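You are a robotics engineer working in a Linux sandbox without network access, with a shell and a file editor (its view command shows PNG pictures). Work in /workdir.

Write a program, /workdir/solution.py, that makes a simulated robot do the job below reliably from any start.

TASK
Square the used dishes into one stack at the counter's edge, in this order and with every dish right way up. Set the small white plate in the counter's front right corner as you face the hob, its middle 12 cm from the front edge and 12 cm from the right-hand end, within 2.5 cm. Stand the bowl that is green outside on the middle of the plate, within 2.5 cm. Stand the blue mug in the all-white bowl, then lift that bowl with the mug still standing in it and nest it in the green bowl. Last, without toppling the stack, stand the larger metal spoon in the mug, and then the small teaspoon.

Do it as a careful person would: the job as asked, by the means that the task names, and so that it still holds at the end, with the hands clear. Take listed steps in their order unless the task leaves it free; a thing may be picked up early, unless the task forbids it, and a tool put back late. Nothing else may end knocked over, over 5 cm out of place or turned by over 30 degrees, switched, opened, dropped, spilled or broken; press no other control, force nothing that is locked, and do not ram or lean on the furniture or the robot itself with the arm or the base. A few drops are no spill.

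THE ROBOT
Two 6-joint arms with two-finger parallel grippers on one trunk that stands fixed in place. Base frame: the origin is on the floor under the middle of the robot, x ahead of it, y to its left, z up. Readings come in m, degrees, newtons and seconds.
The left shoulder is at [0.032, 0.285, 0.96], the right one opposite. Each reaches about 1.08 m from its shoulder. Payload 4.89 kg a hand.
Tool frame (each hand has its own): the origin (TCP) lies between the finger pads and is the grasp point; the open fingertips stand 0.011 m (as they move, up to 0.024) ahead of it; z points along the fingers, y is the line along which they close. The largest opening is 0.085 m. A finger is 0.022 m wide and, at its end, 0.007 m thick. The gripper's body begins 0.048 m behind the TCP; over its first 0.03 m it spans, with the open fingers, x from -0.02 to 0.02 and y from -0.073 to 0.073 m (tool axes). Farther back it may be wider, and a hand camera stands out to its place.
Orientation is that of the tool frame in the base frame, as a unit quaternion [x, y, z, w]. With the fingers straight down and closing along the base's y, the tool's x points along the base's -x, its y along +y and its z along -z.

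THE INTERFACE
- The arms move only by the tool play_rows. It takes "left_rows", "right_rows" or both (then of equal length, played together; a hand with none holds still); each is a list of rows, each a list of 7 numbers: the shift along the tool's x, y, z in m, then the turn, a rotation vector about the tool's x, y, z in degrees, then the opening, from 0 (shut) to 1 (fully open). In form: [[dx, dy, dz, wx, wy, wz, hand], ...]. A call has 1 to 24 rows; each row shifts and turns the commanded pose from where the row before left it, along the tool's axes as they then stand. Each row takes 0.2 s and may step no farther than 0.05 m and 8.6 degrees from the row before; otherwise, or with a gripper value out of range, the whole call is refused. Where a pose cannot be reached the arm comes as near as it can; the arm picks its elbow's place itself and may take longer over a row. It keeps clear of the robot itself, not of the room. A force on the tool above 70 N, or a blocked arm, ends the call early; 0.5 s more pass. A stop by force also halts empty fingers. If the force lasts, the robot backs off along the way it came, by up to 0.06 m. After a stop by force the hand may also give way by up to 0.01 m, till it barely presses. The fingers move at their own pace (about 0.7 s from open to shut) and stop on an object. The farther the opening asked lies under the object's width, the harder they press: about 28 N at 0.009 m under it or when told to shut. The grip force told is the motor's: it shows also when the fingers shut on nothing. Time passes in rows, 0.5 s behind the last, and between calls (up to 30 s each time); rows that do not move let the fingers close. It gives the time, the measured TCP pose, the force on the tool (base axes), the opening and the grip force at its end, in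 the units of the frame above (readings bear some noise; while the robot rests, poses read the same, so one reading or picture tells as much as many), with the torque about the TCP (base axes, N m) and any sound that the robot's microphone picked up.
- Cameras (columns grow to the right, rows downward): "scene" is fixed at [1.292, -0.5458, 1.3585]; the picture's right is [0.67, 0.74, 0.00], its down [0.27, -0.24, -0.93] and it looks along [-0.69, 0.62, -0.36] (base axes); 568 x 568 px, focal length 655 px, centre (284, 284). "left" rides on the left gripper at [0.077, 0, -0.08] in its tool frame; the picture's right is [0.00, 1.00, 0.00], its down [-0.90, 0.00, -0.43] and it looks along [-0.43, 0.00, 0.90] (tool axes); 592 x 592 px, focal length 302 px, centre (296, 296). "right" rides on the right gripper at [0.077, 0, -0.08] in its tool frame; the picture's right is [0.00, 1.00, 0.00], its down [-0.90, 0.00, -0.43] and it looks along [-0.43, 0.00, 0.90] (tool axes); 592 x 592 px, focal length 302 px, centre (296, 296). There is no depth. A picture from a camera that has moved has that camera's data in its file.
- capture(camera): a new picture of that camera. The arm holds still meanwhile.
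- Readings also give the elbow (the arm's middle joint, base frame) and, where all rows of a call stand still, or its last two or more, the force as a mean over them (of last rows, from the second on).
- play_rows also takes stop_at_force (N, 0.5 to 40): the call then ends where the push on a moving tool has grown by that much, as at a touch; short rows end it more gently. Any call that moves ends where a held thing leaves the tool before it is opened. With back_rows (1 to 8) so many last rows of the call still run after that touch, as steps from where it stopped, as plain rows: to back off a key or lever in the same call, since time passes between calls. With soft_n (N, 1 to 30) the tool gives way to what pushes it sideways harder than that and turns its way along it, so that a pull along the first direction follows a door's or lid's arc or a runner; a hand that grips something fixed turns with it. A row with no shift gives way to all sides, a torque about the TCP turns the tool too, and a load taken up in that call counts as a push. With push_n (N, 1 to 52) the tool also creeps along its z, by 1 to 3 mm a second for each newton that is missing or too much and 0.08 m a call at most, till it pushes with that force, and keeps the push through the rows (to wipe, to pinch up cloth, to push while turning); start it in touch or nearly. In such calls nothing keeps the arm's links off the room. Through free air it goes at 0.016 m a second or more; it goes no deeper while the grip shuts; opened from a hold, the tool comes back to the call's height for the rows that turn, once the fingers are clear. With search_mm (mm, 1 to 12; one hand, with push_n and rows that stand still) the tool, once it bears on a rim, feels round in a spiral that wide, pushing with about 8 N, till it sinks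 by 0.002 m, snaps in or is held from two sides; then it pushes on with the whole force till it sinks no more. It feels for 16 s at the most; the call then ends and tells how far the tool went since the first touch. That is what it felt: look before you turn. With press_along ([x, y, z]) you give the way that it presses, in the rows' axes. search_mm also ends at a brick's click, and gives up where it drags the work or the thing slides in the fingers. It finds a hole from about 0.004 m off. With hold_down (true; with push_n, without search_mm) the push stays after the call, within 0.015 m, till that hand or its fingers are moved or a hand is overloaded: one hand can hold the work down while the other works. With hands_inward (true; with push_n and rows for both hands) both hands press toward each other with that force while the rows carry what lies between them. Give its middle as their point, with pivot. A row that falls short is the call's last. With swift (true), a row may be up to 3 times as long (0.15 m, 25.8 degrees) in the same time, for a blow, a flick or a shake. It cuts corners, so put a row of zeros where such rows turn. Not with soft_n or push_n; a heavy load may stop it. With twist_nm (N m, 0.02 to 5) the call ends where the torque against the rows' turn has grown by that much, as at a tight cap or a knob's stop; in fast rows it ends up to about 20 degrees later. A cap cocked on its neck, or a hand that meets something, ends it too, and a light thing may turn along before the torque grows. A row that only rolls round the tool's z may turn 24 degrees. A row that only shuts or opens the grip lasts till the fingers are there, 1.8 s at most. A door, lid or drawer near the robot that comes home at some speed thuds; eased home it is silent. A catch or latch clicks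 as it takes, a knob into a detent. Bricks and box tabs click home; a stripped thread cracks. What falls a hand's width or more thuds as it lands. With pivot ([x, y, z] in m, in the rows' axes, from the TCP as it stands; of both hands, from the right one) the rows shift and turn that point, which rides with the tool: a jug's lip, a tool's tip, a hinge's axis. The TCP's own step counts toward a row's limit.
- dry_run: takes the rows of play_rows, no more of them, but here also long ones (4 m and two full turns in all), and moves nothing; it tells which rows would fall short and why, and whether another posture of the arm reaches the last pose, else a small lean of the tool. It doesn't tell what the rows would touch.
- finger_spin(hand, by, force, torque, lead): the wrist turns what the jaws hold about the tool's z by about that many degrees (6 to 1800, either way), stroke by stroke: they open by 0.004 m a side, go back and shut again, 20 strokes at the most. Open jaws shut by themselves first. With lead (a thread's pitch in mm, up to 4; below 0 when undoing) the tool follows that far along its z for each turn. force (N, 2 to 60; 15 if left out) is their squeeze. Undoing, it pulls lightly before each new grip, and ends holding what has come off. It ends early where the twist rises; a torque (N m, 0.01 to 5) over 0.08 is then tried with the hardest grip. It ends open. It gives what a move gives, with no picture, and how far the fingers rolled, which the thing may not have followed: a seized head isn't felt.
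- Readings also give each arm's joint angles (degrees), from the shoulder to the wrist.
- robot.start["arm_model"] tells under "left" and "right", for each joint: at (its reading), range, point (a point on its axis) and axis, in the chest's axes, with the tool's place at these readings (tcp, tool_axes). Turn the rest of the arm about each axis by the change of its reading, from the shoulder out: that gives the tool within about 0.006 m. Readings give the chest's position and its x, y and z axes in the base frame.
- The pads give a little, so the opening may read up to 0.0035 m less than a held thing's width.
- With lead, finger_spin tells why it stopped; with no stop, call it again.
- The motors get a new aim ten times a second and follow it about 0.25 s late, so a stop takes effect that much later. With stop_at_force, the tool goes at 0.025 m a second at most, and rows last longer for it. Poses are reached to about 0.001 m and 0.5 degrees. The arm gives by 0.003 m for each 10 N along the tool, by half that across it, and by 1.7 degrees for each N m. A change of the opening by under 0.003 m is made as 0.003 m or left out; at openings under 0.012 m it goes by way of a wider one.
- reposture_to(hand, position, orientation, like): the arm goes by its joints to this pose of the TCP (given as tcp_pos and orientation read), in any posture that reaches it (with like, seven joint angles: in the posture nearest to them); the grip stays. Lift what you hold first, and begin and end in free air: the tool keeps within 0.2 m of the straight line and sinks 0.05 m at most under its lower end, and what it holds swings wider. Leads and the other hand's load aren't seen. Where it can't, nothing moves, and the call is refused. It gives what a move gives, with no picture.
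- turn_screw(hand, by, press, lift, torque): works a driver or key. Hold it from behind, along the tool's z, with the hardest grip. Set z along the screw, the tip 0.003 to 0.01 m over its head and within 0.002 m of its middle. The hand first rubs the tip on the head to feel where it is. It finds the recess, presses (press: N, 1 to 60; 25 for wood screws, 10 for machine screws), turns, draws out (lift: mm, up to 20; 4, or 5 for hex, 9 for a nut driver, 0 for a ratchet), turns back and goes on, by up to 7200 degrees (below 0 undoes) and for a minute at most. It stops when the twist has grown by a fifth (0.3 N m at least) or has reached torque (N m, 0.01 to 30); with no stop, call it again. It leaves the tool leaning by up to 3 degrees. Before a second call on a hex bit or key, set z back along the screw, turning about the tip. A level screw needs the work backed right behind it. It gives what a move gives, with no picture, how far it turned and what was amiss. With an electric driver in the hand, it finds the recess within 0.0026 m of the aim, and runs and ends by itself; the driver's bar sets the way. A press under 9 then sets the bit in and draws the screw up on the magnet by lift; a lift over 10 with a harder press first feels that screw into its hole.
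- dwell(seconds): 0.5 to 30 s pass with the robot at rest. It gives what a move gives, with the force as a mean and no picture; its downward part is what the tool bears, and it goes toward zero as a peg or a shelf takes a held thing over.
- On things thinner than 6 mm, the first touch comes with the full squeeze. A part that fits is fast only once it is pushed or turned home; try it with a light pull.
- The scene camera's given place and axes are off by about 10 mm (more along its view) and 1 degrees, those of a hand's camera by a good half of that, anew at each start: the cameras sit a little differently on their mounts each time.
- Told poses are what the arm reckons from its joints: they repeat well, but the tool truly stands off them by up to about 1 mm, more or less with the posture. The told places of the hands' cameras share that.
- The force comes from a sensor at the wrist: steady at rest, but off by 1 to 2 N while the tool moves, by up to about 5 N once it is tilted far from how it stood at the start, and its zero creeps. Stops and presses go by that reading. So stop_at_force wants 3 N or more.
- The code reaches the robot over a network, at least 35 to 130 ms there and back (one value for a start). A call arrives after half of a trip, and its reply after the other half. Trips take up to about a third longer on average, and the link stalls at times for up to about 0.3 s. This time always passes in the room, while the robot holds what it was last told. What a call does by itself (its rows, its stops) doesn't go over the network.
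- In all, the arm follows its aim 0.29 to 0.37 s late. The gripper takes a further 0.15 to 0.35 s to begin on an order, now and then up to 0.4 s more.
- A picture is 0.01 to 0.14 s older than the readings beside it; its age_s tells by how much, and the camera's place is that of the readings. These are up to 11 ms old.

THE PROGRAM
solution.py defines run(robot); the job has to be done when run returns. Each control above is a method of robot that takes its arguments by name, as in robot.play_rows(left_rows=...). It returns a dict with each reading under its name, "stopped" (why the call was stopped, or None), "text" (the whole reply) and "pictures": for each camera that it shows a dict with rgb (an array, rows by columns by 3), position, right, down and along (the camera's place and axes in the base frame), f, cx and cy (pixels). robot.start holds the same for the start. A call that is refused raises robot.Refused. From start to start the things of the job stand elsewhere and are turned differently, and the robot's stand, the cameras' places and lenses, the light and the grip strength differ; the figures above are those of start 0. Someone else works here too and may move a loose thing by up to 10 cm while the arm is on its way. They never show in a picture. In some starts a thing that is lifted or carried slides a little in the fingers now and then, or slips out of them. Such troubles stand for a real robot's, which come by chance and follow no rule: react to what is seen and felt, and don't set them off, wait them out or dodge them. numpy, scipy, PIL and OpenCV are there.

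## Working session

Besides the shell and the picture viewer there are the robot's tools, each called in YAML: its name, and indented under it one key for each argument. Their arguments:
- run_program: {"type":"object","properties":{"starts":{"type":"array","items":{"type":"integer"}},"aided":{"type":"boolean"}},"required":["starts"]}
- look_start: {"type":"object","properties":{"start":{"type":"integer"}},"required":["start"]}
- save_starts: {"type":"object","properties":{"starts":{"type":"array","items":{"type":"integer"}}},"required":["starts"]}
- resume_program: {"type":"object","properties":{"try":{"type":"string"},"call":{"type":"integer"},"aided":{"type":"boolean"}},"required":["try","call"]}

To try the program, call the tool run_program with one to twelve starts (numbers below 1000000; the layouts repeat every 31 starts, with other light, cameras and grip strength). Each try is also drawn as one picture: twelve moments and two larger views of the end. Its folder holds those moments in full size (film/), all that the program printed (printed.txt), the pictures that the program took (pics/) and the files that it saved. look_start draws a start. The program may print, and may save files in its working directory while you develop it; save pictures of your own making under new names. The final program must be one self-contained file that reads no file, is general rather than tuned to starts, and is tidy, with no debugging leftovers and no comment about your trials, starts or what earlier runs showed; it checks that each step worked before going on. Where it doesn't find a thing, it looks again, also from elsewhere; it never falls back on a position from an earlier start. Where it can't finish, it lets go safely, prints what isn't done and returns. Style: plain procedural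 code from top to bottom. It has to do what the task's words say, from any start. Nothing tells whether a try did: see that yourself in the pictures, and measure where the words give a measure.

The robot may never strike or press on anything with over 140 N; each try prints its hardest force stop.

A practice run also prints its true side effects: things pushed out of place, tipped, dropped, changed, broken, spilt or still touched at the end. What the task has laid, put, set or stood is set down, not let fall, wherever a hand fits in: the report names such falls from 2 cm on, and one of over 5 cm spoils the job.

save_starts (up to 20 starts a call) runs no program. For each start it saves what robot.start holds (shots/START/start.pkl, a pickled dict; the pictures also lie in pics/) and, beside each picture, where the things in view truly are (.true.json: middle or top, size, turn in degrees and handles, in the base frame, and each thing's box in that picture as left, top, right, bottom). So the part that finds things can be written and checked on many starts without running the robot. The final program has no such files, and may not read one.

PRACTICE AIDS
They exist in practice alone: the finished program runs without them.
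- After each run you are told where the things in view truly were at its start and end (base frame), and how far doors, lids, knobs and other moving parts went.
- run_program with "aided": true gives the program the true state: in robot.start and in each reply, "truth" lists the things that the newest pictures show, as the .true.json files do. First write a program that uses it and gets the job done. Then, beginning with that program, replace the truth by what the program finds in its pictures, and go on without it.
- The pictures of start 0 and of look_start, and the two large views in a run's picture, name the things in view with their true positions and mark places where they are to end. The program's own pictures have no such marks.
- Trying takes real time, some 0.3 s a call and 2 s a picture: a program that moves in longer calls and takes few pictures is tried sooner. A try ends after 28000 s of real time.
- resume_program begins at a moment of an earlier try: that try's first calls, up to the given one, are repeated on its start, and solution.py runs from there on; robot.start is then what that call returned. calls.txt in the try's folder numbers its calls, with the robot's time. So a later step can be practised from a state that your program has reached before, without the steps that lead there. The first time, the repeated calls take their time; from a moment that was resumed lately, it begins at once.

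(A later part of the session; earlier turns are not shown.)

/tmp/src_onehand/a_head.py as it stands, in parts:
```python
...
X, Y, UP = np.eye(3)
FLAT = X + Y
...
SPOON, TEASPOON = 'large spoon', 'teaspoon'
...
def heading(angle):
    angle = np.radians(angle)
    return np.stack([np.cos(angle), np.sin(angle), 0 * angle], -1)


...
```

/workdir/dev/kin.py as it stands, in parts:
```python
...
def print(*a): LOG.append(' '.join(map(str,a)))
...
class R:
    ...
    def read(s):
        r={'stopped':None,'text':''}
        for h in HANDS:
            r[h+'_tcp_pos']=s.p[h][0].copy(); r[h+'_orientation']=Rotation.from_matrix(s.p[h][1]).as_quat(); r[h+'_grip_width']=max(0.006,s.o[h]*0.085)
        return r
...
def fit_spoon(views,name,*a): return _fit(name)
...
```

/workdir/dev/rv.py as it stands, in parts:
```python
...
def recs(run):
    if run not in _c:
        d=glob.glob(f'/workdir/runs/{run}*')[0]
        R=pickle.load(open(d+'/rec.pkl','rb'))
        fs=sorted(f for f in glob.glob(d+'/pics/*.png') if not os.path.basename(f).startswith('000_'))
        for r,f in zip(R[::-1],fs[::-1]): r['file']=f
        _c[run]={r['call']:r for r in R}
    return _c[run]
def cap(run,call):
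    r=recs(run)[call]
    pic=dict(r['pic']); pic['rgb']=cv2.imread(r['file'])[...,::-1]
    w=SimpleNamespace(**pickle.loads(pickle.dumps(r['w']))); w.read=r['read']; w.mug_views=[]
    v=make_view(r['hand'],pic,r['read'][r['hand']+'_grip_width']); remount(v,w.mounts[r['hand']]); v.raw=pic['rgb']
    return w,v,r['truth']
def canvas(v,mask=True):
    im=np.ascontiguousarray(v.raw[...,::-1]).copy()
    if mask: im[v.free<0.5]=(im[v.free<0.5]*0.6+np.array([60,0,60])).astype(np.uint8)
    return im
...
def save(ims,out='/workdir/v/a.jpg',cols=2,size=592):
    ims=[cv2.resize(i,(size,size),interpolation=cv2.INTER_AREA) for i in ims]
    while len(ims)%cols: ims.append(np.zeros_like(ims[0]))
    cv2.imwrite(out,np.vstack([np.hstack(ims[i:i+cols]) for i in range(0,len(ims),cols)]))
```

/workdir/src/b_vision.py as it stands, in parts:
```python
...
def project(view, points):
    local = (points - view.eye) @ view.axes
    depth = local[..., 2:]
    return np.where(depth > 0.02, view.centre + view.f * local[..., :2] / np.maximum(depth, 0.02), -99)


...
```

```bash
cd /workdir; for s in 15 14 18; do echo "== $s"; sed -n '/PLAN white/,/spoon large/p' runs/027_start$s/log.txt | grep -v "route\|n1[345] .*w 0.02\|n3 .*w 0.02" | cut -c1-165 | sed 's/; the.*//' | tail -n +4; done
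```

```text
== 15
[73]    . right n9 [0.5401, 0.1301, 0.9834] F [0.7, 0.1, 0.9] w 0.0207 gf 0.1 
[74]    . left n10 [0.4897, 0.27, 0.9831] F [-1.3, -0.2, 0.9] w 0.0207 gf 0.1 
[75]    . left n3 [0.4893, 0.2705, 0.9828] F [-2.8, 2.1, 1.0] w 0.0055 gf 23.7 
[75]    . right n3 [0.5402, 0.1299, 0.9831] F [1.1, -1.1, 1.0] w 0.0055 gf 23.8 
[76]    . left n7 [0.4893, 0.2707, 1.0073] F [-2.2, 0.2, 0.6] w 0.0055 gf 24.2 
[76]    . right n7 [0.5403, 0.1296, 1.0083] F [-0.2, 0.2, -4.4] w 0.0059 gf 24.2 
[77] gauge white bowl sup [0.6, 0.51] [ 0.4 69.2 28.5] tilt 4.7 err[-0.5 -0.2  3.8] T(yaw -90 tilt 1)
[78]    . left n24 [0.5466, -0.035, 1.0639] F [-2.3, -2.7, -3.8] w 0.0062 gf 24.7 
[78]    . right n24 [0.5973, -0.1761, 1.0508] F [0.3, 3.1, -1.0] w 0.0055 gf 23.8 
[79]    . left n14 [0.4987, -0.2053, 1.093] F [-2.7, 0.1, -2.8] w 0.0059 gf 24.4 
[79]    . right n14 [0.5498, -0.347, 1.0706] F [1.9, 1.2, -1.9] w 0.0055 gf 24.0 
[80] gauge white bowl sup [0.55, 0.5] [-0.4 69.8 25.6] tilt 1.9 err[ 2.6 -4.4  3.9] T(yaw -90 tilt 7)
[80] spot green bowl True sup [0.78] [ 522.  -276.   984.8] tilt 0.7 err[1.  2.  0.8] T(yaw -4 tilt 0) 
[81]    . left n20 [0.4969, -0.2043, 1.0374] F [-3.1, 0.5, -2.7] w 0.0059 gf 23.8 in row 17 (right hand): TOUCH
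[81]    . right n20 [0.5477, -0.3457, 1.0133] F [1.4, 0.4, -1.8] w 0.0055 gf 23.8 in row 17 (right hand): TOUCH
[82]    . left n8 [0.4963, -0.2045, 1.0953] F [-3.3, -1.7, -2.6] w 0.0059 gf 25.0 
[82]    . right n8 [0.5462, -0.346, 1.0693] F [1.7, 2.3, -1.4] w 0.0055 gf 24.1 
[83] gauge white bowl sup [0.51, 0.48] [-0.7 69.7 25.8] tilt 0.1 err[ 1.8 -5.3  4. ] T(yaw -91 tilt 8)
[83] spot green bowl True sup [0.76] [ 522.  -276.1  984.8] tilt 0.5 err[1.  1.9 0.8] T(yaw -4 tilt 0) 
[84]    . left n20 [0.4957, -0.2032, 1.0441] F [-3.2, 1.2, -2.7] w 0.0062 gf 24.4 in row 15 (left hand): TOUCH
[84]    . right n20 [0.5472, -0.3463, 1.0196] F [2.2, -1.6, -1.8] w 0.0051 gf 23.5 in row 15 (left hand): TOUCH
[85]    . left n7 [0.4953, -0.2028, 1.0937] F [-4.9, 3.9, -3.4] w 0.0059 gf 24.3 
[85]    . right n7 [0.5457, -0.346, 1.0699] F [4.0, -3.4, -1.9] w 0.0051 gf 23.3 
[86] gauge white bowl sup [0.54, 0.49] [-0.7 69.4 29.3] tilt 1.1 err[ 2.7 -6.1  4.4] T(yaw -91 tilt 9)
[86] spot green bowl True sup [0.76] [ 522.  -276.1  984.8] tilt 0.6 err[1.  1.9 0.8] T(yaw -4 tilt 0) 
[87]    . left n19 [0.4966, -0.2034, 1.0372] F [-4.4, 2.7, -2.4] w 0.0059 gf 24.5 in row 17 (right hand): TOUCH
[87]    . right n19 [0.5475, -0.3463, 1.0117] F [2.8, -1.6, -0.4] w 0.0051 gf 23.3 in row 17 (right hand): TOUCH
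[95] MOVED mug [ 508. -273. 1065.] -> [ 509. -273. 1006.] tilt 12
[95] MOVED cereal bowl [ 518. -269. 1037.] -> [ 520. -269.  979.] tilt 9
[95] spot mug False sup [0.53, 0.52] [ 528.4 -273.6 1050.3] tilt 0.0 err[ 0.5  1.4 -3.2] T(yaw 174 tilt 12) handle -180
[95] spot white bowl True sup [0.74] [ 520.7 -274.1 1009.8] tilt 2.5 err[ 0.7 -5.1 -3.2] T(yaw -91 tilt 9) 
[97] spot mug True sup [0.64] [ 529.5 -283.4 1050.3] tilt 5.3 err[ 1.7 -8.4 -3.2] T(yaw 174 tilt 12) handle 168
[100] spoon large spoon True score 0.76 [576.  688.8 910.8] yaw -115 [-0.7  0.5] T(yaw -116 tilt 0)
== 14
[76]    . right n9 [0.4935, 0.1404, 0.9835] F [-1.2, -0.2, 0.4] w 0.0207 gf 0.0 
[77]    . left n9 [0.5446, 0.2804, 0.9819] F [0.3, 1.3, 2.4] w 0.0207 gf 0.2 
[78]    . left n3 [0.5447, 0.28, 0.9821] F [1.3, -1.5, 2.4] w 0.0043 gf 41.1 
[78]    . right n3 [0.493, 0.1406, 0.9823] F [-1.1, 1.2, 0.5] w 0.0039 gf 40.3 
[79]    . left n7 [0.5445, 0.2805, 1.0064] F [0.9, -1.2, -0.6] w 0.0043 gf 41.4 
[79]    . right n7 [0.4929, 0.141, 1.0066] F [-1.7, 3.0, -3.8] w 0.0039 gf 40.0 
[80] gauge white bowl sup [0.98, 0.77] [-0.7 69.  27.8] tilt 1.6 err[ 1.2 -1.1  2.5] T(yaw -79 tilt 0)
[81]    . left n24 [0.6257, -0.0029, 1.0803] F [-0.9, -4.5, -4.9] w 0.0047 gf 41.7 
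[81]    . right n24 [0.573, -0.1422, 1.0751] F [0.2, 5.5, -0.4] w 0.0035 gf 40.4 
[82]    . left n12 [0.5985, -0.1549, 1.0842] F [-1.5, -5.0, -6.9] w 0.0047 gf 41.5 
[82]    . right n12 [0.5452, -0.2941, 1.0763] F [0.3, 7.1, 2.2] w 0.0035 gf 40.4 
[83] gauge white bowl sup [0.95, 0.55] [-0.7 69.1 26.6] tilt 3.8 err[ 0.5 -2.9  1.1] T(yaw -80 tilt 3)
[83] spot green bowl True sup [0.84] [ 575.5 -223.4  984.2] tilt 0.7 err[ 2.5 -0.4  0.2] T(yaw 93 tilt 0) 
[84]    . left n6 [0.6024, -0.1528, 1.0811] F [-0.6, -4.8, -6.0] w 0.0051 gf 42.5 
[84]    . right n6 [0.5499, -0.2925, 1.0811] F [-0.5, 5.9, 1.1] w 0.0035 gf 39.9 
[85] gauge white bowl sup [0.93, 0.68] [-0.6 69.1 26.2] tilt 0.6 err[ 1.5 -1.2  1.2] T(yaw -79 tilt 1)
[85] spot green bowl True sup [0.88] [ 575.4 -223.2  984.2] tilt 1.0 err[ 2.4 -0.2  0.2] T(yaw 93 tilt 0) 
[86]    . left n20 [0.6033, -0.1543, 1.0124] F [0.5, -1.1, 0.9] w 0.0047 gf 42.1 in row 20 (right hand): TOUCH
[86]    . right n20 [0.5504, -0.2935, 1.0153] F [-0.1, 3.1, 1.3] w 0.0035 gf 40.2 in row 20 (right hand): TOUCH
[94] MOVED mug [ 585. -229. 1069.] -> [ 584. -231. 1002.] tilt 2
[94] MOVED cereal bowl [ 574. -222. 1043.] -> [ 574. -224.  975.] tilt 0
[94] spot mug True sup [0.92] [ 568.6 -222.9 1049.7] tilt 2.0 err[ 1.5 -0.5  0.2] T(yaw -27 tilt 2) handle 332
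[94] spot white bowl True sup [1.0] [ 574.8 -224.9 1009.2] tilt 0.8 err[ 0.8 -0.9  0.2] T(yaw -80 tilt 0) 
[97] spoon large spoon True score 0.75 [629.4 582.4 910.2] yaw 137 [-1.2  0.4] T(yaw 138 tilt 0)
== 18
[73]    . right n9 [0.4884, 0.1304, 0.9817] F [0.8, -0.3, 0.1] w 0.0208 gf 0.1 
[74]    . left n9 [0.5393, 0.2716, 0.9818] F [0.3, 0.3, -0.9] w 0.0212 gf 0.1 
[75]    . left n3 [0.5393, 0.2711, 0.9818] F [0.1, -1.1, -0.7] w 0.006 gf 24.7 
[75]    . right n3 [0.4884, 0.1306, 0.9821] F [1.4, 2.1, 1.6] w 0.006 gf 24.3 
[76]    . left n7 [0.5397, 0.2714, 1.0074] F [-0.3, -1.2, -4.1] w 0.006 gf 24.4 
[76]    . right n7 [0.4882, 0.1311, 1.007] F [1.1, 1.2, -3.6] w 0.0056 gf 23.8 
[77] gauge white bowl sup [0.93, 0.93] [-0.2 69.4 28. ] tilt 3.3 err[-1.1  0.3  2. ] T(yaw -90 tilt 0)
[78]    . left n24 [0.5974, -0.0298, 1.0586] F [0.6, -3.9, -5.5] w 0.0064 gf 24.4 
[78]    . right n24 [0.5473, -0.1704, 1.0567] F [0.4, 3.3, -1.4] w 0.0056 gf 23.8 
[79]    . left n14 [0.5509, -0.1995, 1.0808] F [1.7, -2.4, -5.0] w 0.006 gf 24.0 
[79]    . right n14 [0.5014, -0.3417, 1.0763] F [-0.7, 2.3, -2.8] w 0.0056 gf 23.7 
[80] gauge white bowl sup [0.88, 0.85] [ 1.  69.4 27. ] tilt 1.4 err[ 1.  -0.1  1.7] T(yaw -88 tilt 3)
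[80] spot green bowl True sup [0.84] [ 525.  -270.3  983.8] tilt 1.5 err[ 1.   2.7 -0.2] T(yaw -90 tilt 0) 
[81]    . left n18 [0.5517, -0.1988, 1.0175] F [1.5, -0.2, -2.8] w 0.006 gf 24.5 in row 18 (left hand): TOUCH
[81]    . right n18 [0.5007, -0.3407, 1.015] F [-0.5, 0.3, -2.0] w 0.0052 gf 23.2 in row 18 (left hand): TOUCH
[89] MOVED mug [ 536. -279. 1064.] -> [ 536. -278. 1000.] tilt 4
[89] MOVED cereal bowl [ 524. -271. 1038.] -> [ 524. -271.  975.] tilt 0
[89] spot mug True sup [0.9] [ 518.1 -265.5 1049.3] tilt 3.7 err[-1.3  3.3  1.8] T(yaw -29 tilt 4) handle 328
[89] spot white bowl True sup [0.95] [ 524.3 -269.8 1008.8] tilt 0.6 err[ 0.3  1.2 -0.2] T(yaw -89 tilt 0) 
[92] spoon large spoon True score 0.68 [492.2 449.8 909.8] yaw 36 [0.6 1.4] T(yaw 36 tilt 0)
```

```bash
cd /workdir; sed -n '/handles/,/PRINT/p' runs/027_start18/log.txt | grep "spoon teaspoon" | cut -c1-120 | head -8; cat > /tmp/t.py <<'EOF'
exec(open('/workdir/dev/rv.py').read())
ims=[]
R=recs('027_start18')
for c in [c for c in R if c>115][:8]:
    w,v,T=cap('027_start18',c)
    if 'teaspoon' not in T: continue
    t=T['teaspoon']; yaw=t['yaw']; end=np.array(t['centre'])*FLAT+w.top*UP-0.07*heading(yaw)
    f=fit_spoon([v],TEASPOON,end,yaw); px=project(v,end+0.07*heading(yaw)).astype(int); print(c,'%.2f'%f.score,(f.end-end)*1000,f.yaw,px)
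    if f.score>0.2:
        im=canvas(v); big=cv2.copyMakeBorder(im,120,120,120,120,cv2.BORDER_CONSTANT); ims.append(big[px[1]:px[1]+240,px[0]:px[0]+240])
save(ims[:4],size=480)
EOF
python3 /tmp/t.py
```

```text
[117] spoon teaspoon False score 0.69 [418.3 389.1 909.8] yaw 93 [-0.4  0. ] T(yaw 92 tilt 0)
[119] spoon teaspoon False score 0.35 [754.5 760.7 909.8] yaw -101 [326.4 232.9] T(yaw 92 tilt 0)
[121] spoon teaspoon False score 0.52 [417.6 389.1 909.8] yaw 92 [-0.1  0.1] T(yaw 92 tilt 0)
[123] spoon teaspoon False score 0.39 [815.3 321.3 909.8] yaw 177 [ 330.4 -133.9] T(yaw 92 tilt 0)
[125] spoon teaspoon False score 0.46 [393.  621.2 909.8] yaw -80 [-10.2  93.2] T(yaw 92 tilt 0)
[127] spoon teaspoon False score 0.40 [810.2 902.2 909.8] yaw -77 [411.4 375.1] T(yaw 92 tilt 0)
[129] spoon teaspoon False score 0.44 [761.6 460.  909.8] yaw 83 [355.1  70.5] T(yaw 92 tilt 0)
[131] spoon teaspoon True score 0.45 [720.3 320.5 909.8] yaw 5 [ 375.1 -133. ] T(yaw 92 tilt 0)
117 0.69 [0.5 0.2 0. ] 92.81851113590119 [198 106]
119 0.00 [-17.3  -8.4   0. ] 84.90623682218984 [  51 -103]
121 0.52 [-0.  0.  0.] 92.13641852265022 [419  57]
123 0.00 [-17.3  -8.4   0. ] 84.90623682218984 [ 195 -272]
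125 0.63 [-0.7 -2.   0. ] 92.4092555679506 [ 43 329]
127 0.00 [-17.3  -8.4   0. ] 84.90623682218984 [-23 335]
129 0.00 [-17.3  -8.4   0. ] 84.90623682218984 [ 62 434]
131 0.00 [-17.3  -8.4   0. ] 84.90623682218984 [ 15 409]
```

View /workdir/v/a.jpg

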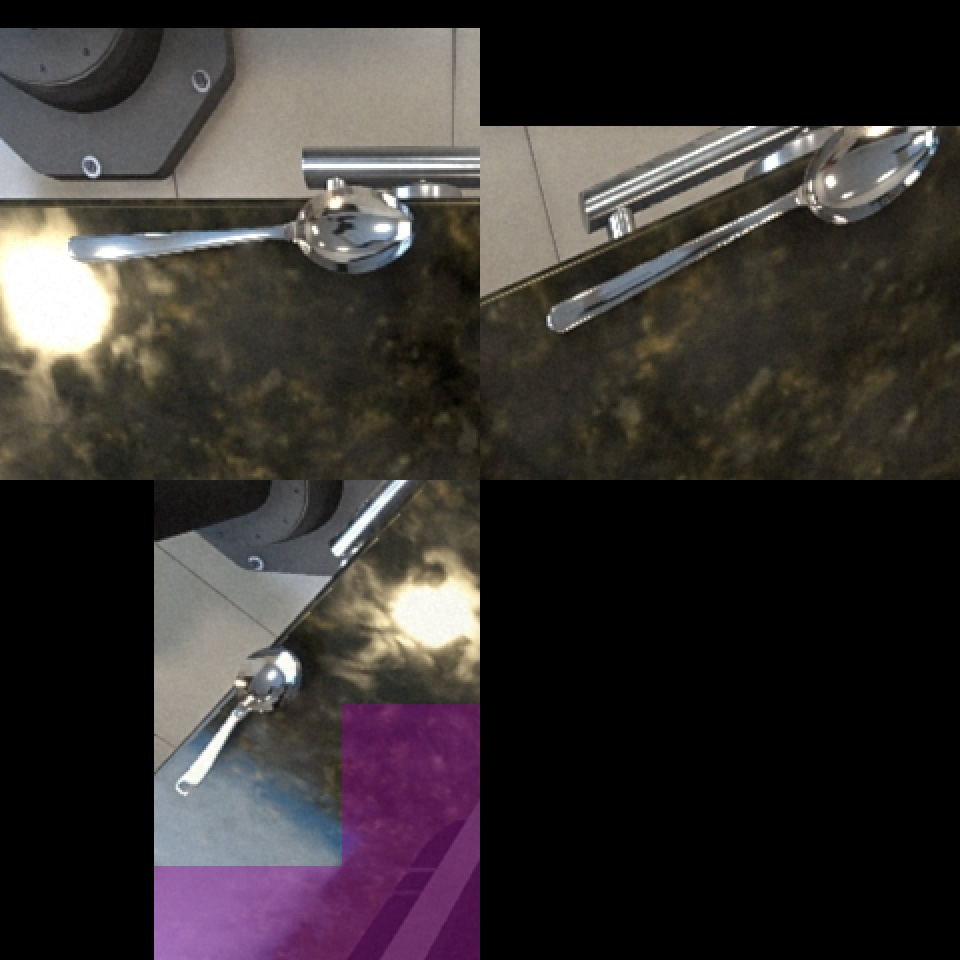

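```bash
cd /workdir; wc -l src/*.py; cat src/a_head.py src/b_vision.py
```

```text
   66 src/a_head.py
  276 src/b_vision.py
   94 src/c_spoons.py
  311 src/d_motion.py
  398 src/e_dishes.py
  324 src/f_stand.py
 1469 total
"""Stack a plate, two bowls, a mug and two spoons in the front right corner of the counter.

Lengths are in metres, angles in degrees and places in the base frame. A dish is known by
the middle of its rim, a spoon by the end of its handle and the heading of its head.
"""
import itertools
from types import SimpleNamespace

import cv2
import numpy as np
from scipy.optimize import least_squares
from scipy.spatial.transform import Rotation, Slerp

X, Y, UP = np.eye(3)
FLAT = X + Y
HANDS = ('left', 'right')

PLATE, GREEN, WHITE, MUG = 'plate', 'green bowl', 'white bowl', 'mug'
SPOON, TEASPOON = 'large spoon', 'teaspoon'
RADIUS = {PLATE: 0.1, GREEN: 0.0743, WHITE: 0.075, MUG: 0.0387}
HEIGHT = {PLATE: 0.02, GREEN: 0.068, WHITE: 0.068, MUG: 0.095}
BOWL_TAPER, BOWL_CURVE, WALL = 0.12, 5.5, 0.005
LENGTH = {SPOON: 0.189, TEASPOON: 0.14}
# A lying spoon from the end of its handle: place, half width and height, in thousandths of its length.
SPOON_SHAPE = np.array([
    [0, 0, 10], [10, 23, 11], [42, 35, 15], [210, 34, 36], [320, 29, 52], [420, 24, 70], [530, 20, 83],
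    [645, 19, 88], [677, 25, 82], [698, 53, 76], [720, 72, 74], [741, 86, 72], [783, 100, 70],
    [831, 105, 68], [889, 97, 66], [931, 83, 65], [974, 58, 64], [995, 30, 63], [1000, 0, 63]]) / 1000


# ---------------------------------------------------------------- geometry

def norm(vectors):
    return np.linalg.norm(vectors, axis=-1)


def dot(a, b):
    return np.sum(a * b, -1)


def unit(vectors):
    return vectors / (norm(vectors)[..., None] + 1e-12)


def turn(axis, angle):
    return Rotation.from_rotvec(np.radians(angle) * unit(np.asarray(axis, float))).as_matrix()


def heading(angle):
    angle = np.radians(angle)
    return np.stack([np.cos(angle), np.sin(angle), 0 * angle], -1)


def bearing(vector):
    return np.degrees(np.arctan2(vector[..., 1], vector[..., 0]))


def wrap(angle):
    return (angle + 180) % 360 - 180


def tool(yaw, pitch=0, roll=0):
    """Tool axes: fingers down, then swung up by pitch towards the heading yaw."""
    return turn(UP, yaw) @ turn(Y, 180 - pitch) @ turn(UP, roll)


# ---------------------------------------------------------------- cameras

def make_view(hand, picture, opening):
    """A picture with the part that the fingers leave free and its log brightness."""
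    rgb = picture['rgb'].astype(np.float32)
    smooth = cv2.GaussianBlur(rgb, (0, 0), 0.8)
    row, column = np.mgrid[:rgb.shape[0], :rgb.shape[1]]
    down = (row - picture['cy']) / picture['f']
    aside = np.abs(column - picture['cx']) / picture['f']
    between = (aside < 4.2 * opening - 0.03) & (down < 0.75)
    beside = (aside > 5.5 * opening + 0.2) & (down < 0.35)
    told = np.column_stack([picture['right'], picture['down'], picture['along']])
    return SimpleNamespace(
        hand=hand, rgb=smooth, free=((down < 0.08) | between | beside).astype(np.float32),
        white=np.log(smooth.min(2) + 12), grey=np.log(smooth.mean(2) + 12),
        told=(np.array(picture['position']), told), eye=np.array(picture['position']), axes=told,
        f=picture['f'], centre=np.array([picture['cx'], picture['cy']]) - 0.5)


def remount(view, mount):
    """Correct a view by how its camera sits: a shift and a rotation vector in camera axes."""
    eye, axes = view.told
    view.eye = eye + axes @ mount[:3]
    view.axes = axes @ Rotation.from_rotvec(mount[3:]).as_matrix()


def project(view, points):
    local = (points - view.eye) @ view.axes
    depth = local[..., 2:]
    return np.where(depth > 0.02, view.centre + view.f * local[..., :2] / np.maximum(depth, 0.02), -99)


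def on_level(view, pixels, height):
    """The points at that height which these pixels show."""
    rays = np.column_stack([(pixels - view.centre) / view.f, np.ones(len(pixels))]) @ view.axes.T
    return view.eye + rays * (height - view.eye[2]) / rays[:, 2:]


def sample(image, pixels):
    """The image's values at an array of pixels (at least 2-D), zero outside it."""
    grid = pixels.reshape(len(pixels), -1, 2).astype(np.float32)
    values = cv2.remap(image, grid, None, cv2.INTER_LINEAR)
    return values.reshape(pixels.shape[:-1] + image.shape[2:])


def seen(view, pixels):
    return sample(view.free, pixels) > 0.99


def level_grid(middle, span, height, step):
    """A square grid of points at one height: rows run along x, columns along y."""
    offsets = np.arange(-span, span + step / 2, step)
    return np.array([middle[0], middle[1], height]) + offsets[:, None, None] * X + offsets[None, :, None] * Y


def matched_pixels(views):
    """Pixels that show the same speck in two views, for all pairs of views."""
    sift = cv2.SIFT_create(nfeatures=2500, contrastThreshold=0.012)
    found = []
    for view in views:
        image = (16 * np.sqrt(view.rgb.mean(2))).clip(0, 255).astype(np.uint8)
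        points, codes = sift.detectAndCompute(image, view.free.astype(np.uint8))
        found.append((np.array([point.pt for point in points]) - 0.25, codes))
    pairs = []
    for i, j in itertools.combinations(range(len(views)), 2):
        if min(len(found[i][0]), len(found[j][0])) < 20 or norm(views[i].eye - views[j].eye) > 0.5:
            continue
        best = cv2.BFMatcher().knnMatch(found[i][1], found[j][1], k=2)
        kept = np.array([(a.queryIdx, a.trainIdx) for a, b in best if a.distance < 0.8 * b.distance])
        if len(kept) >= 12:
            pairs.append((views[i], views[j], found[i][0][kept[:, 0]], found[j][0][kept[:, 1]]))
    return pairs


def calibrate(views):
    """The counter's height and the mounts of both hand cameras, from the grain of the counter."""
    def gaps(pairs, height):
        return [(on_level(a, at_a, height) - on_level(b, at_b, height))[:, :2] for a, b, at_a, at_b in pairs]

    def misfit(guess):
        for view in views:
            remount(view, guess[1:7] if view.hand == 'left' else guess[7:])
        return np.concatenate([np.concatenate(gaps(pairs, guess[0])).ravel() * 1000, guess[1:] * 30])

    matches = matched_pixels(views)
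    if not matches:
        return None
    lowest = min(view.eye[2] for view in views)
    levels = np.arange(lowest - 0.6, lowest - 0.1, 0.005)
    top = max(levels, key=lambda z: np.exp(-(norm(np.concatenate(gaps(matches, z))) / 0.012) ** 2).sum())
    guess = np.r_[top, np.zeros(12)]
    for limit in (0.03, 0.004, 0.0015):
        pairs = []
        for (a, b, at_a, at_b), gap in zip(matches, gaps(matches, guess[0])):
            good = (norm(gap) < limit) & (norm(on_level(a, at_a, guess[0]) - a.eye) < 0.65)
            if good.sum() >= 8:
                pairs.append((a, b, at_a[good], at_b[good]))
        support = [sum(len(at_a) for a, b, at_a, _ in pairs if a.hand == b.hand == hand) for hand in HANDS]
        if min(support) < 80:
            return None
        guess = least_squares(misfit, guess, loss='cauchy', f_scale=limit * 250, x_scale=0.01).x
        misfit(guess)
    return guess[0], {'left': guess[1:7], 'right': guess[7:]}


# ---------------------------------------------------------------- finding the corner and the dishes

def find_corner(views, top):
    """The counter's front right corner and the directions of its right-hand end and front edge."""
    step, side = 0.002, 130
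    square = level_grid([0, 0], 0.45, 0, step)
    best = (0, None)
    for skew in range(-6, 7):
        grid = square @ turn(UP, skew).T + [0.55, -0.35, top]
        total, count = np.zeros((2, 2) + grid.shape[:2])
        for view in views:
            pixels = project(view, grid)
            image = cv2.blur(sample(view.grey, pixels), (3, 3))
            valid = cv2.erode(seen(view, pixels).astype(np.uint8), np.ones((9, 9), np.uint8))
            for axis in (0, 1):
                drop = np.roll(image, 2, axis) - np.roll(image, -2, axis)
                total[axis] += np.clip(drop, -0.5, 0.5) * valid
                count[axis] += valid
        edge = total / (count + 1)
        front = cv2.blur(edge[0], (side, 1), anchor=(0, 0), borderType=cv2.BORDER_CONSTANT)
        end = cv2.blur(edge[1], (1, side), anchor=(0, 0), borderType=cv2.BORDER_CONSTANT)
        score = np.sqrt(front.clip(0) * end.clip(0))
        if score.max() > best[0]:
            best = (score.max(), (grid.reshape(-1, 3)[score.argmax()], heading(skew), heading(skew + 90)))
    return best[1] if best[0] > 0.1 else None


def rim_candidates(views, radius, height, middle, span):
    """The likeliest middles of a bright rim of this size, the best first."""
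    step = radius / 30
    grid = level_grid(middle, span + radius + 0.01, height, step)
    offsets = level_grid([0, 0], 34, 0, 1)[..., :2]
    band = np.exp(-0.5 * ((norm(offsets) - 30) / 0.9) ** 2).astype(np.float32)
    band /= band.sum()
    total, count = np.zeros((2,) + grid.shape[:2])
    for view in views:
        pixels = project(view, grid)
        valid = cv2.erode(seen(view, pixels).astype(np.float32), np.ones((5, 5), np.uint8))
        valid *= norm((grid - view.eye) * FLAT) < 1.7 * (view.eye[2] - height) + radius
        slope = np.stack(np.gradient(cv2.GaussianBlur(sample(view.white, pixels), (0, 0), 0.8)), -1)
        slope *= (valid / (norm(slope) + 0.05))[..., None]
        for axis in (0, 1):
            inward = (-band * unit(offsets)[..., axis]).astype(np.float32)
            total += cv2.filter2D(slope[..., axis], -1, inward, borderType=cv2.BORDER_CONSTANT)
        count += cv2.filter2D(valid, -1, band, borderType=cv2.BORDER_CONSTANT)
    score = total / (count + 0.5)
    peaks = (score == cv2.dilate(score, np.ones((21, 21)))) & (score > 0.12)
    peaks &= norm(grid[..., :2] - middle[:2]) < span
    return grid[peaks][np.argsort(-score[peaks])][:6]


def wall_radius(name, depth):
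    """A dish's outer radius at a depth below its rim."""
    return RADIUS[name] - (name in (GREEN, WHITE)) * (BOWL_TAPER * depth + BOWL_CURVE * depth ** 2)


def ring(name, depth=0.0, margin=0.0):
    """Points round a dish at a depth (one, or one for each point), from the middle of its rim."""
    depth = np.reshape(depth, (-1, 1))
    return (wall_radius(name, depth) + margin) * heading(np.arange(0, 360, 3)) - depth * UP


def placed(points, pose):
    """Points of a dish whose pose is the middle of its rim and a small tilt about x and y in radians."""
    return pose[:3] + Rotation.from_rotvec([pose[3], pose[4], 0]).apply(points)


def relative(point, pose):
    return Rotation.from_rotvec([-pose[3], -pose[4], 0]).apply(point - pose[:3])


def white_outline(view, name, pose):
    """Where the white of a dish ends as a camera sees it: at the rim, or on the white bowl's outer wall."""
    if name != WHITE:
        return ring(name)
    eye = relative(view.eye, pose)
    beyond = np.maximum(unit(ring(name)) @ eye - RADIUS[name] - BOWL_TAPER * eye[2], 0)
    return ring(name, np.clip(np.sqrt(eye[2] ** 2 + beyond / BOWL_CURVE) - eye[2], 0, 0.045))


def rim_edges(view, name, pose, reach):
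    """Where the picture darkens outwards within reach of the outline: its points, their pixels and normals."""
    outline = white_outline(view, name, pose)
    pixels = project(view, placed(outline, pose))
    along = unit(np.roll(pixels, -1, 0) - np.roll(pixels, 1, 0))
    normals = along[:, ::-1] * [1, -1]
    normals *= np.sign(np.sum(normals * (pixels - pixels.mean(0))))
    width = np.maximum(2.0, reach * view.f / norm(placed(outline, pose) - view.eye))
    offsets = np.linspace(-1, 1, 41) * width[:, None]
    line = pixels[:, None] + offsets[..., None] * normals[:, None]
    inner, outer = (sample(view.white, line + shift * normals[:, None]) for shift in (-0.8, 0.8))
    drop = np.exp(inner) - np.exp(outer)
    index, peak = np.arange(len(pixels)), drop.argmax(1)
    visible = seen(view, line[:, ::10]).all(1) & seen(view, line[:, -1:] + 2 * normals[:, None])[:, 0]
    good = visible & (peak > 0) & (peak < 40) & ((inner - outer)[index, peak] > 0.035)
    return outline[good], line[index, peak][good], normals[good], visible.sum()


def fit_rim(views, name, middle, loose, tilt, axis=UP, least=70, pinches=np.zeros((0, 3))):
    """Fit a dish's rim to the pictures. Its height may give by about loose and its tilt by tilt degrees.

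    The wall of a held dish is kept in the pinches of the fingers.
    Returns its middle, its axis and the share of its outline in view (of least points in 120, if fewer
    are in view) that the pictures bear out.
    """
    start = np.r_[middle, np.cross(UP, axis)[:2]]
    stiffness = 2 / np.array([1, 1, loose, np.radians(tilt), np.radians(tilt)])

    def misfit(pose):
        return np.concatenate([dot(project(view, placed(points, pose)) - pixels, normals)
                               for view, (points, pixels, normals, _) in zip(views, edges) if len(points)])

    def off_wall(pose):
        points = relative(pinches, pose)
        return norm(points[:, :2]) - wall_radius(name, -points[:, 2]) + WALL / 2

    def cost(pose, scale):
        off = misfit(pose) / scale
        return np.r_[np.sign(off) * np.sqrt(np.log1p(off ** 2)), (pose - start) * stiffness, off_wall(pose) * 2000]

    pose = start
    for reach, scale in ((0.008, 4.0), (0.004, 2.0), (0.002, 1.0)):
        edges = [rim_edges(view, name, pose, reach) for view in views]
        if sum(len(edge[0]) for edge in edges) < 20:
            return SimpleNamespace(middle=np.array(middle), axis=UP, support=0.0)
        pose = least_squares(cost, pose, args=(scale,), x_scale=[1, 1, 1, 10, 10], max_nfev=20).x
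    support = np.sum(np.abs(misfit(pose)) < 1.2) / max(least, sum(edge[3] for edge in edges))
    return SimpleNamespace(middle=pose[:3], axis=placed(UP, pose) - pose[:3], support=support)


def is_blue(rgb):
    return (rgb[..., 2] > 1.45 * rgb[..., 0] + 4) & (rgb[..., 2] > 1.3 * rgb[..., 1] + 3)


def is_green(rgb):
    return (rgb[..., 1] > 1.45 * rgb[..., 0] + 4) & (rgb[..., 1] > 1.3 * rgb[..., 2] + 4)


def wall_share(views, name, middle, coloured):
    """The share of a dish's outer wall that has this colour, or None if no view shows the wall."""
    points = middle + ring(name, 0.014)
    normals = unit(np.cross(np.cross(UP, ring(name)), ring(name, 0.012) - ring(name, 0.016)))
    colours = []
    for view in views:
        facing = dot(unit(view.eye - points), normals) > 0.15
        pixels = project(view, points)[:, None]
        colours.extend(coloured(sample(view.rgb, pixels))[facing & seen(view, pixels)[:, 0], 0])
    return np.mean(colours) if len(colours) >= 8 else None


def handle_bearing(views, middle, expected):
    """The heading of the mug's handle: where it is seen, or else where the mug hides it."""
    angles = np.arange(0, 360, 4)
    bow = [(0.050, 0.019), (0.058, 0.019), (0.066, 0.024), (0.071, 0.035), (0.069, 0.05), (0.06, 0.065)]
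    points = np.stack([middle + out * heading(angles) - below * UP for out, below in bow], 1)
    rim = middle + ring(MUG, margin=0.003)
    votes, count = np.zeros((2, len(angles)))
    for view in views:
        body = project(view, np.vstack([rim, rim - HEIGHT[MUG] * UP]))
        if body.min() == -99:
            continue
        clear = view.free.copy()
        cv2.fillConvexPoly(clear, cv2.convexHull(body.astype(np.int32)), 0)
        pixels = project(view, points)
        valid = sample(clear, pixels) > 0.99
        votes += (is_blue(sample(view.rgb, pixels)) & valid).sum(1)
        count += valid.sum(1)
    score = (votes + 0.6 + 0.1 * np.cos(np.radians(angles - expected))) / (count + 2)
    return angles[sum(np.roll(score, shift) for shift in (-1, 0, 1)).argmax()]
```

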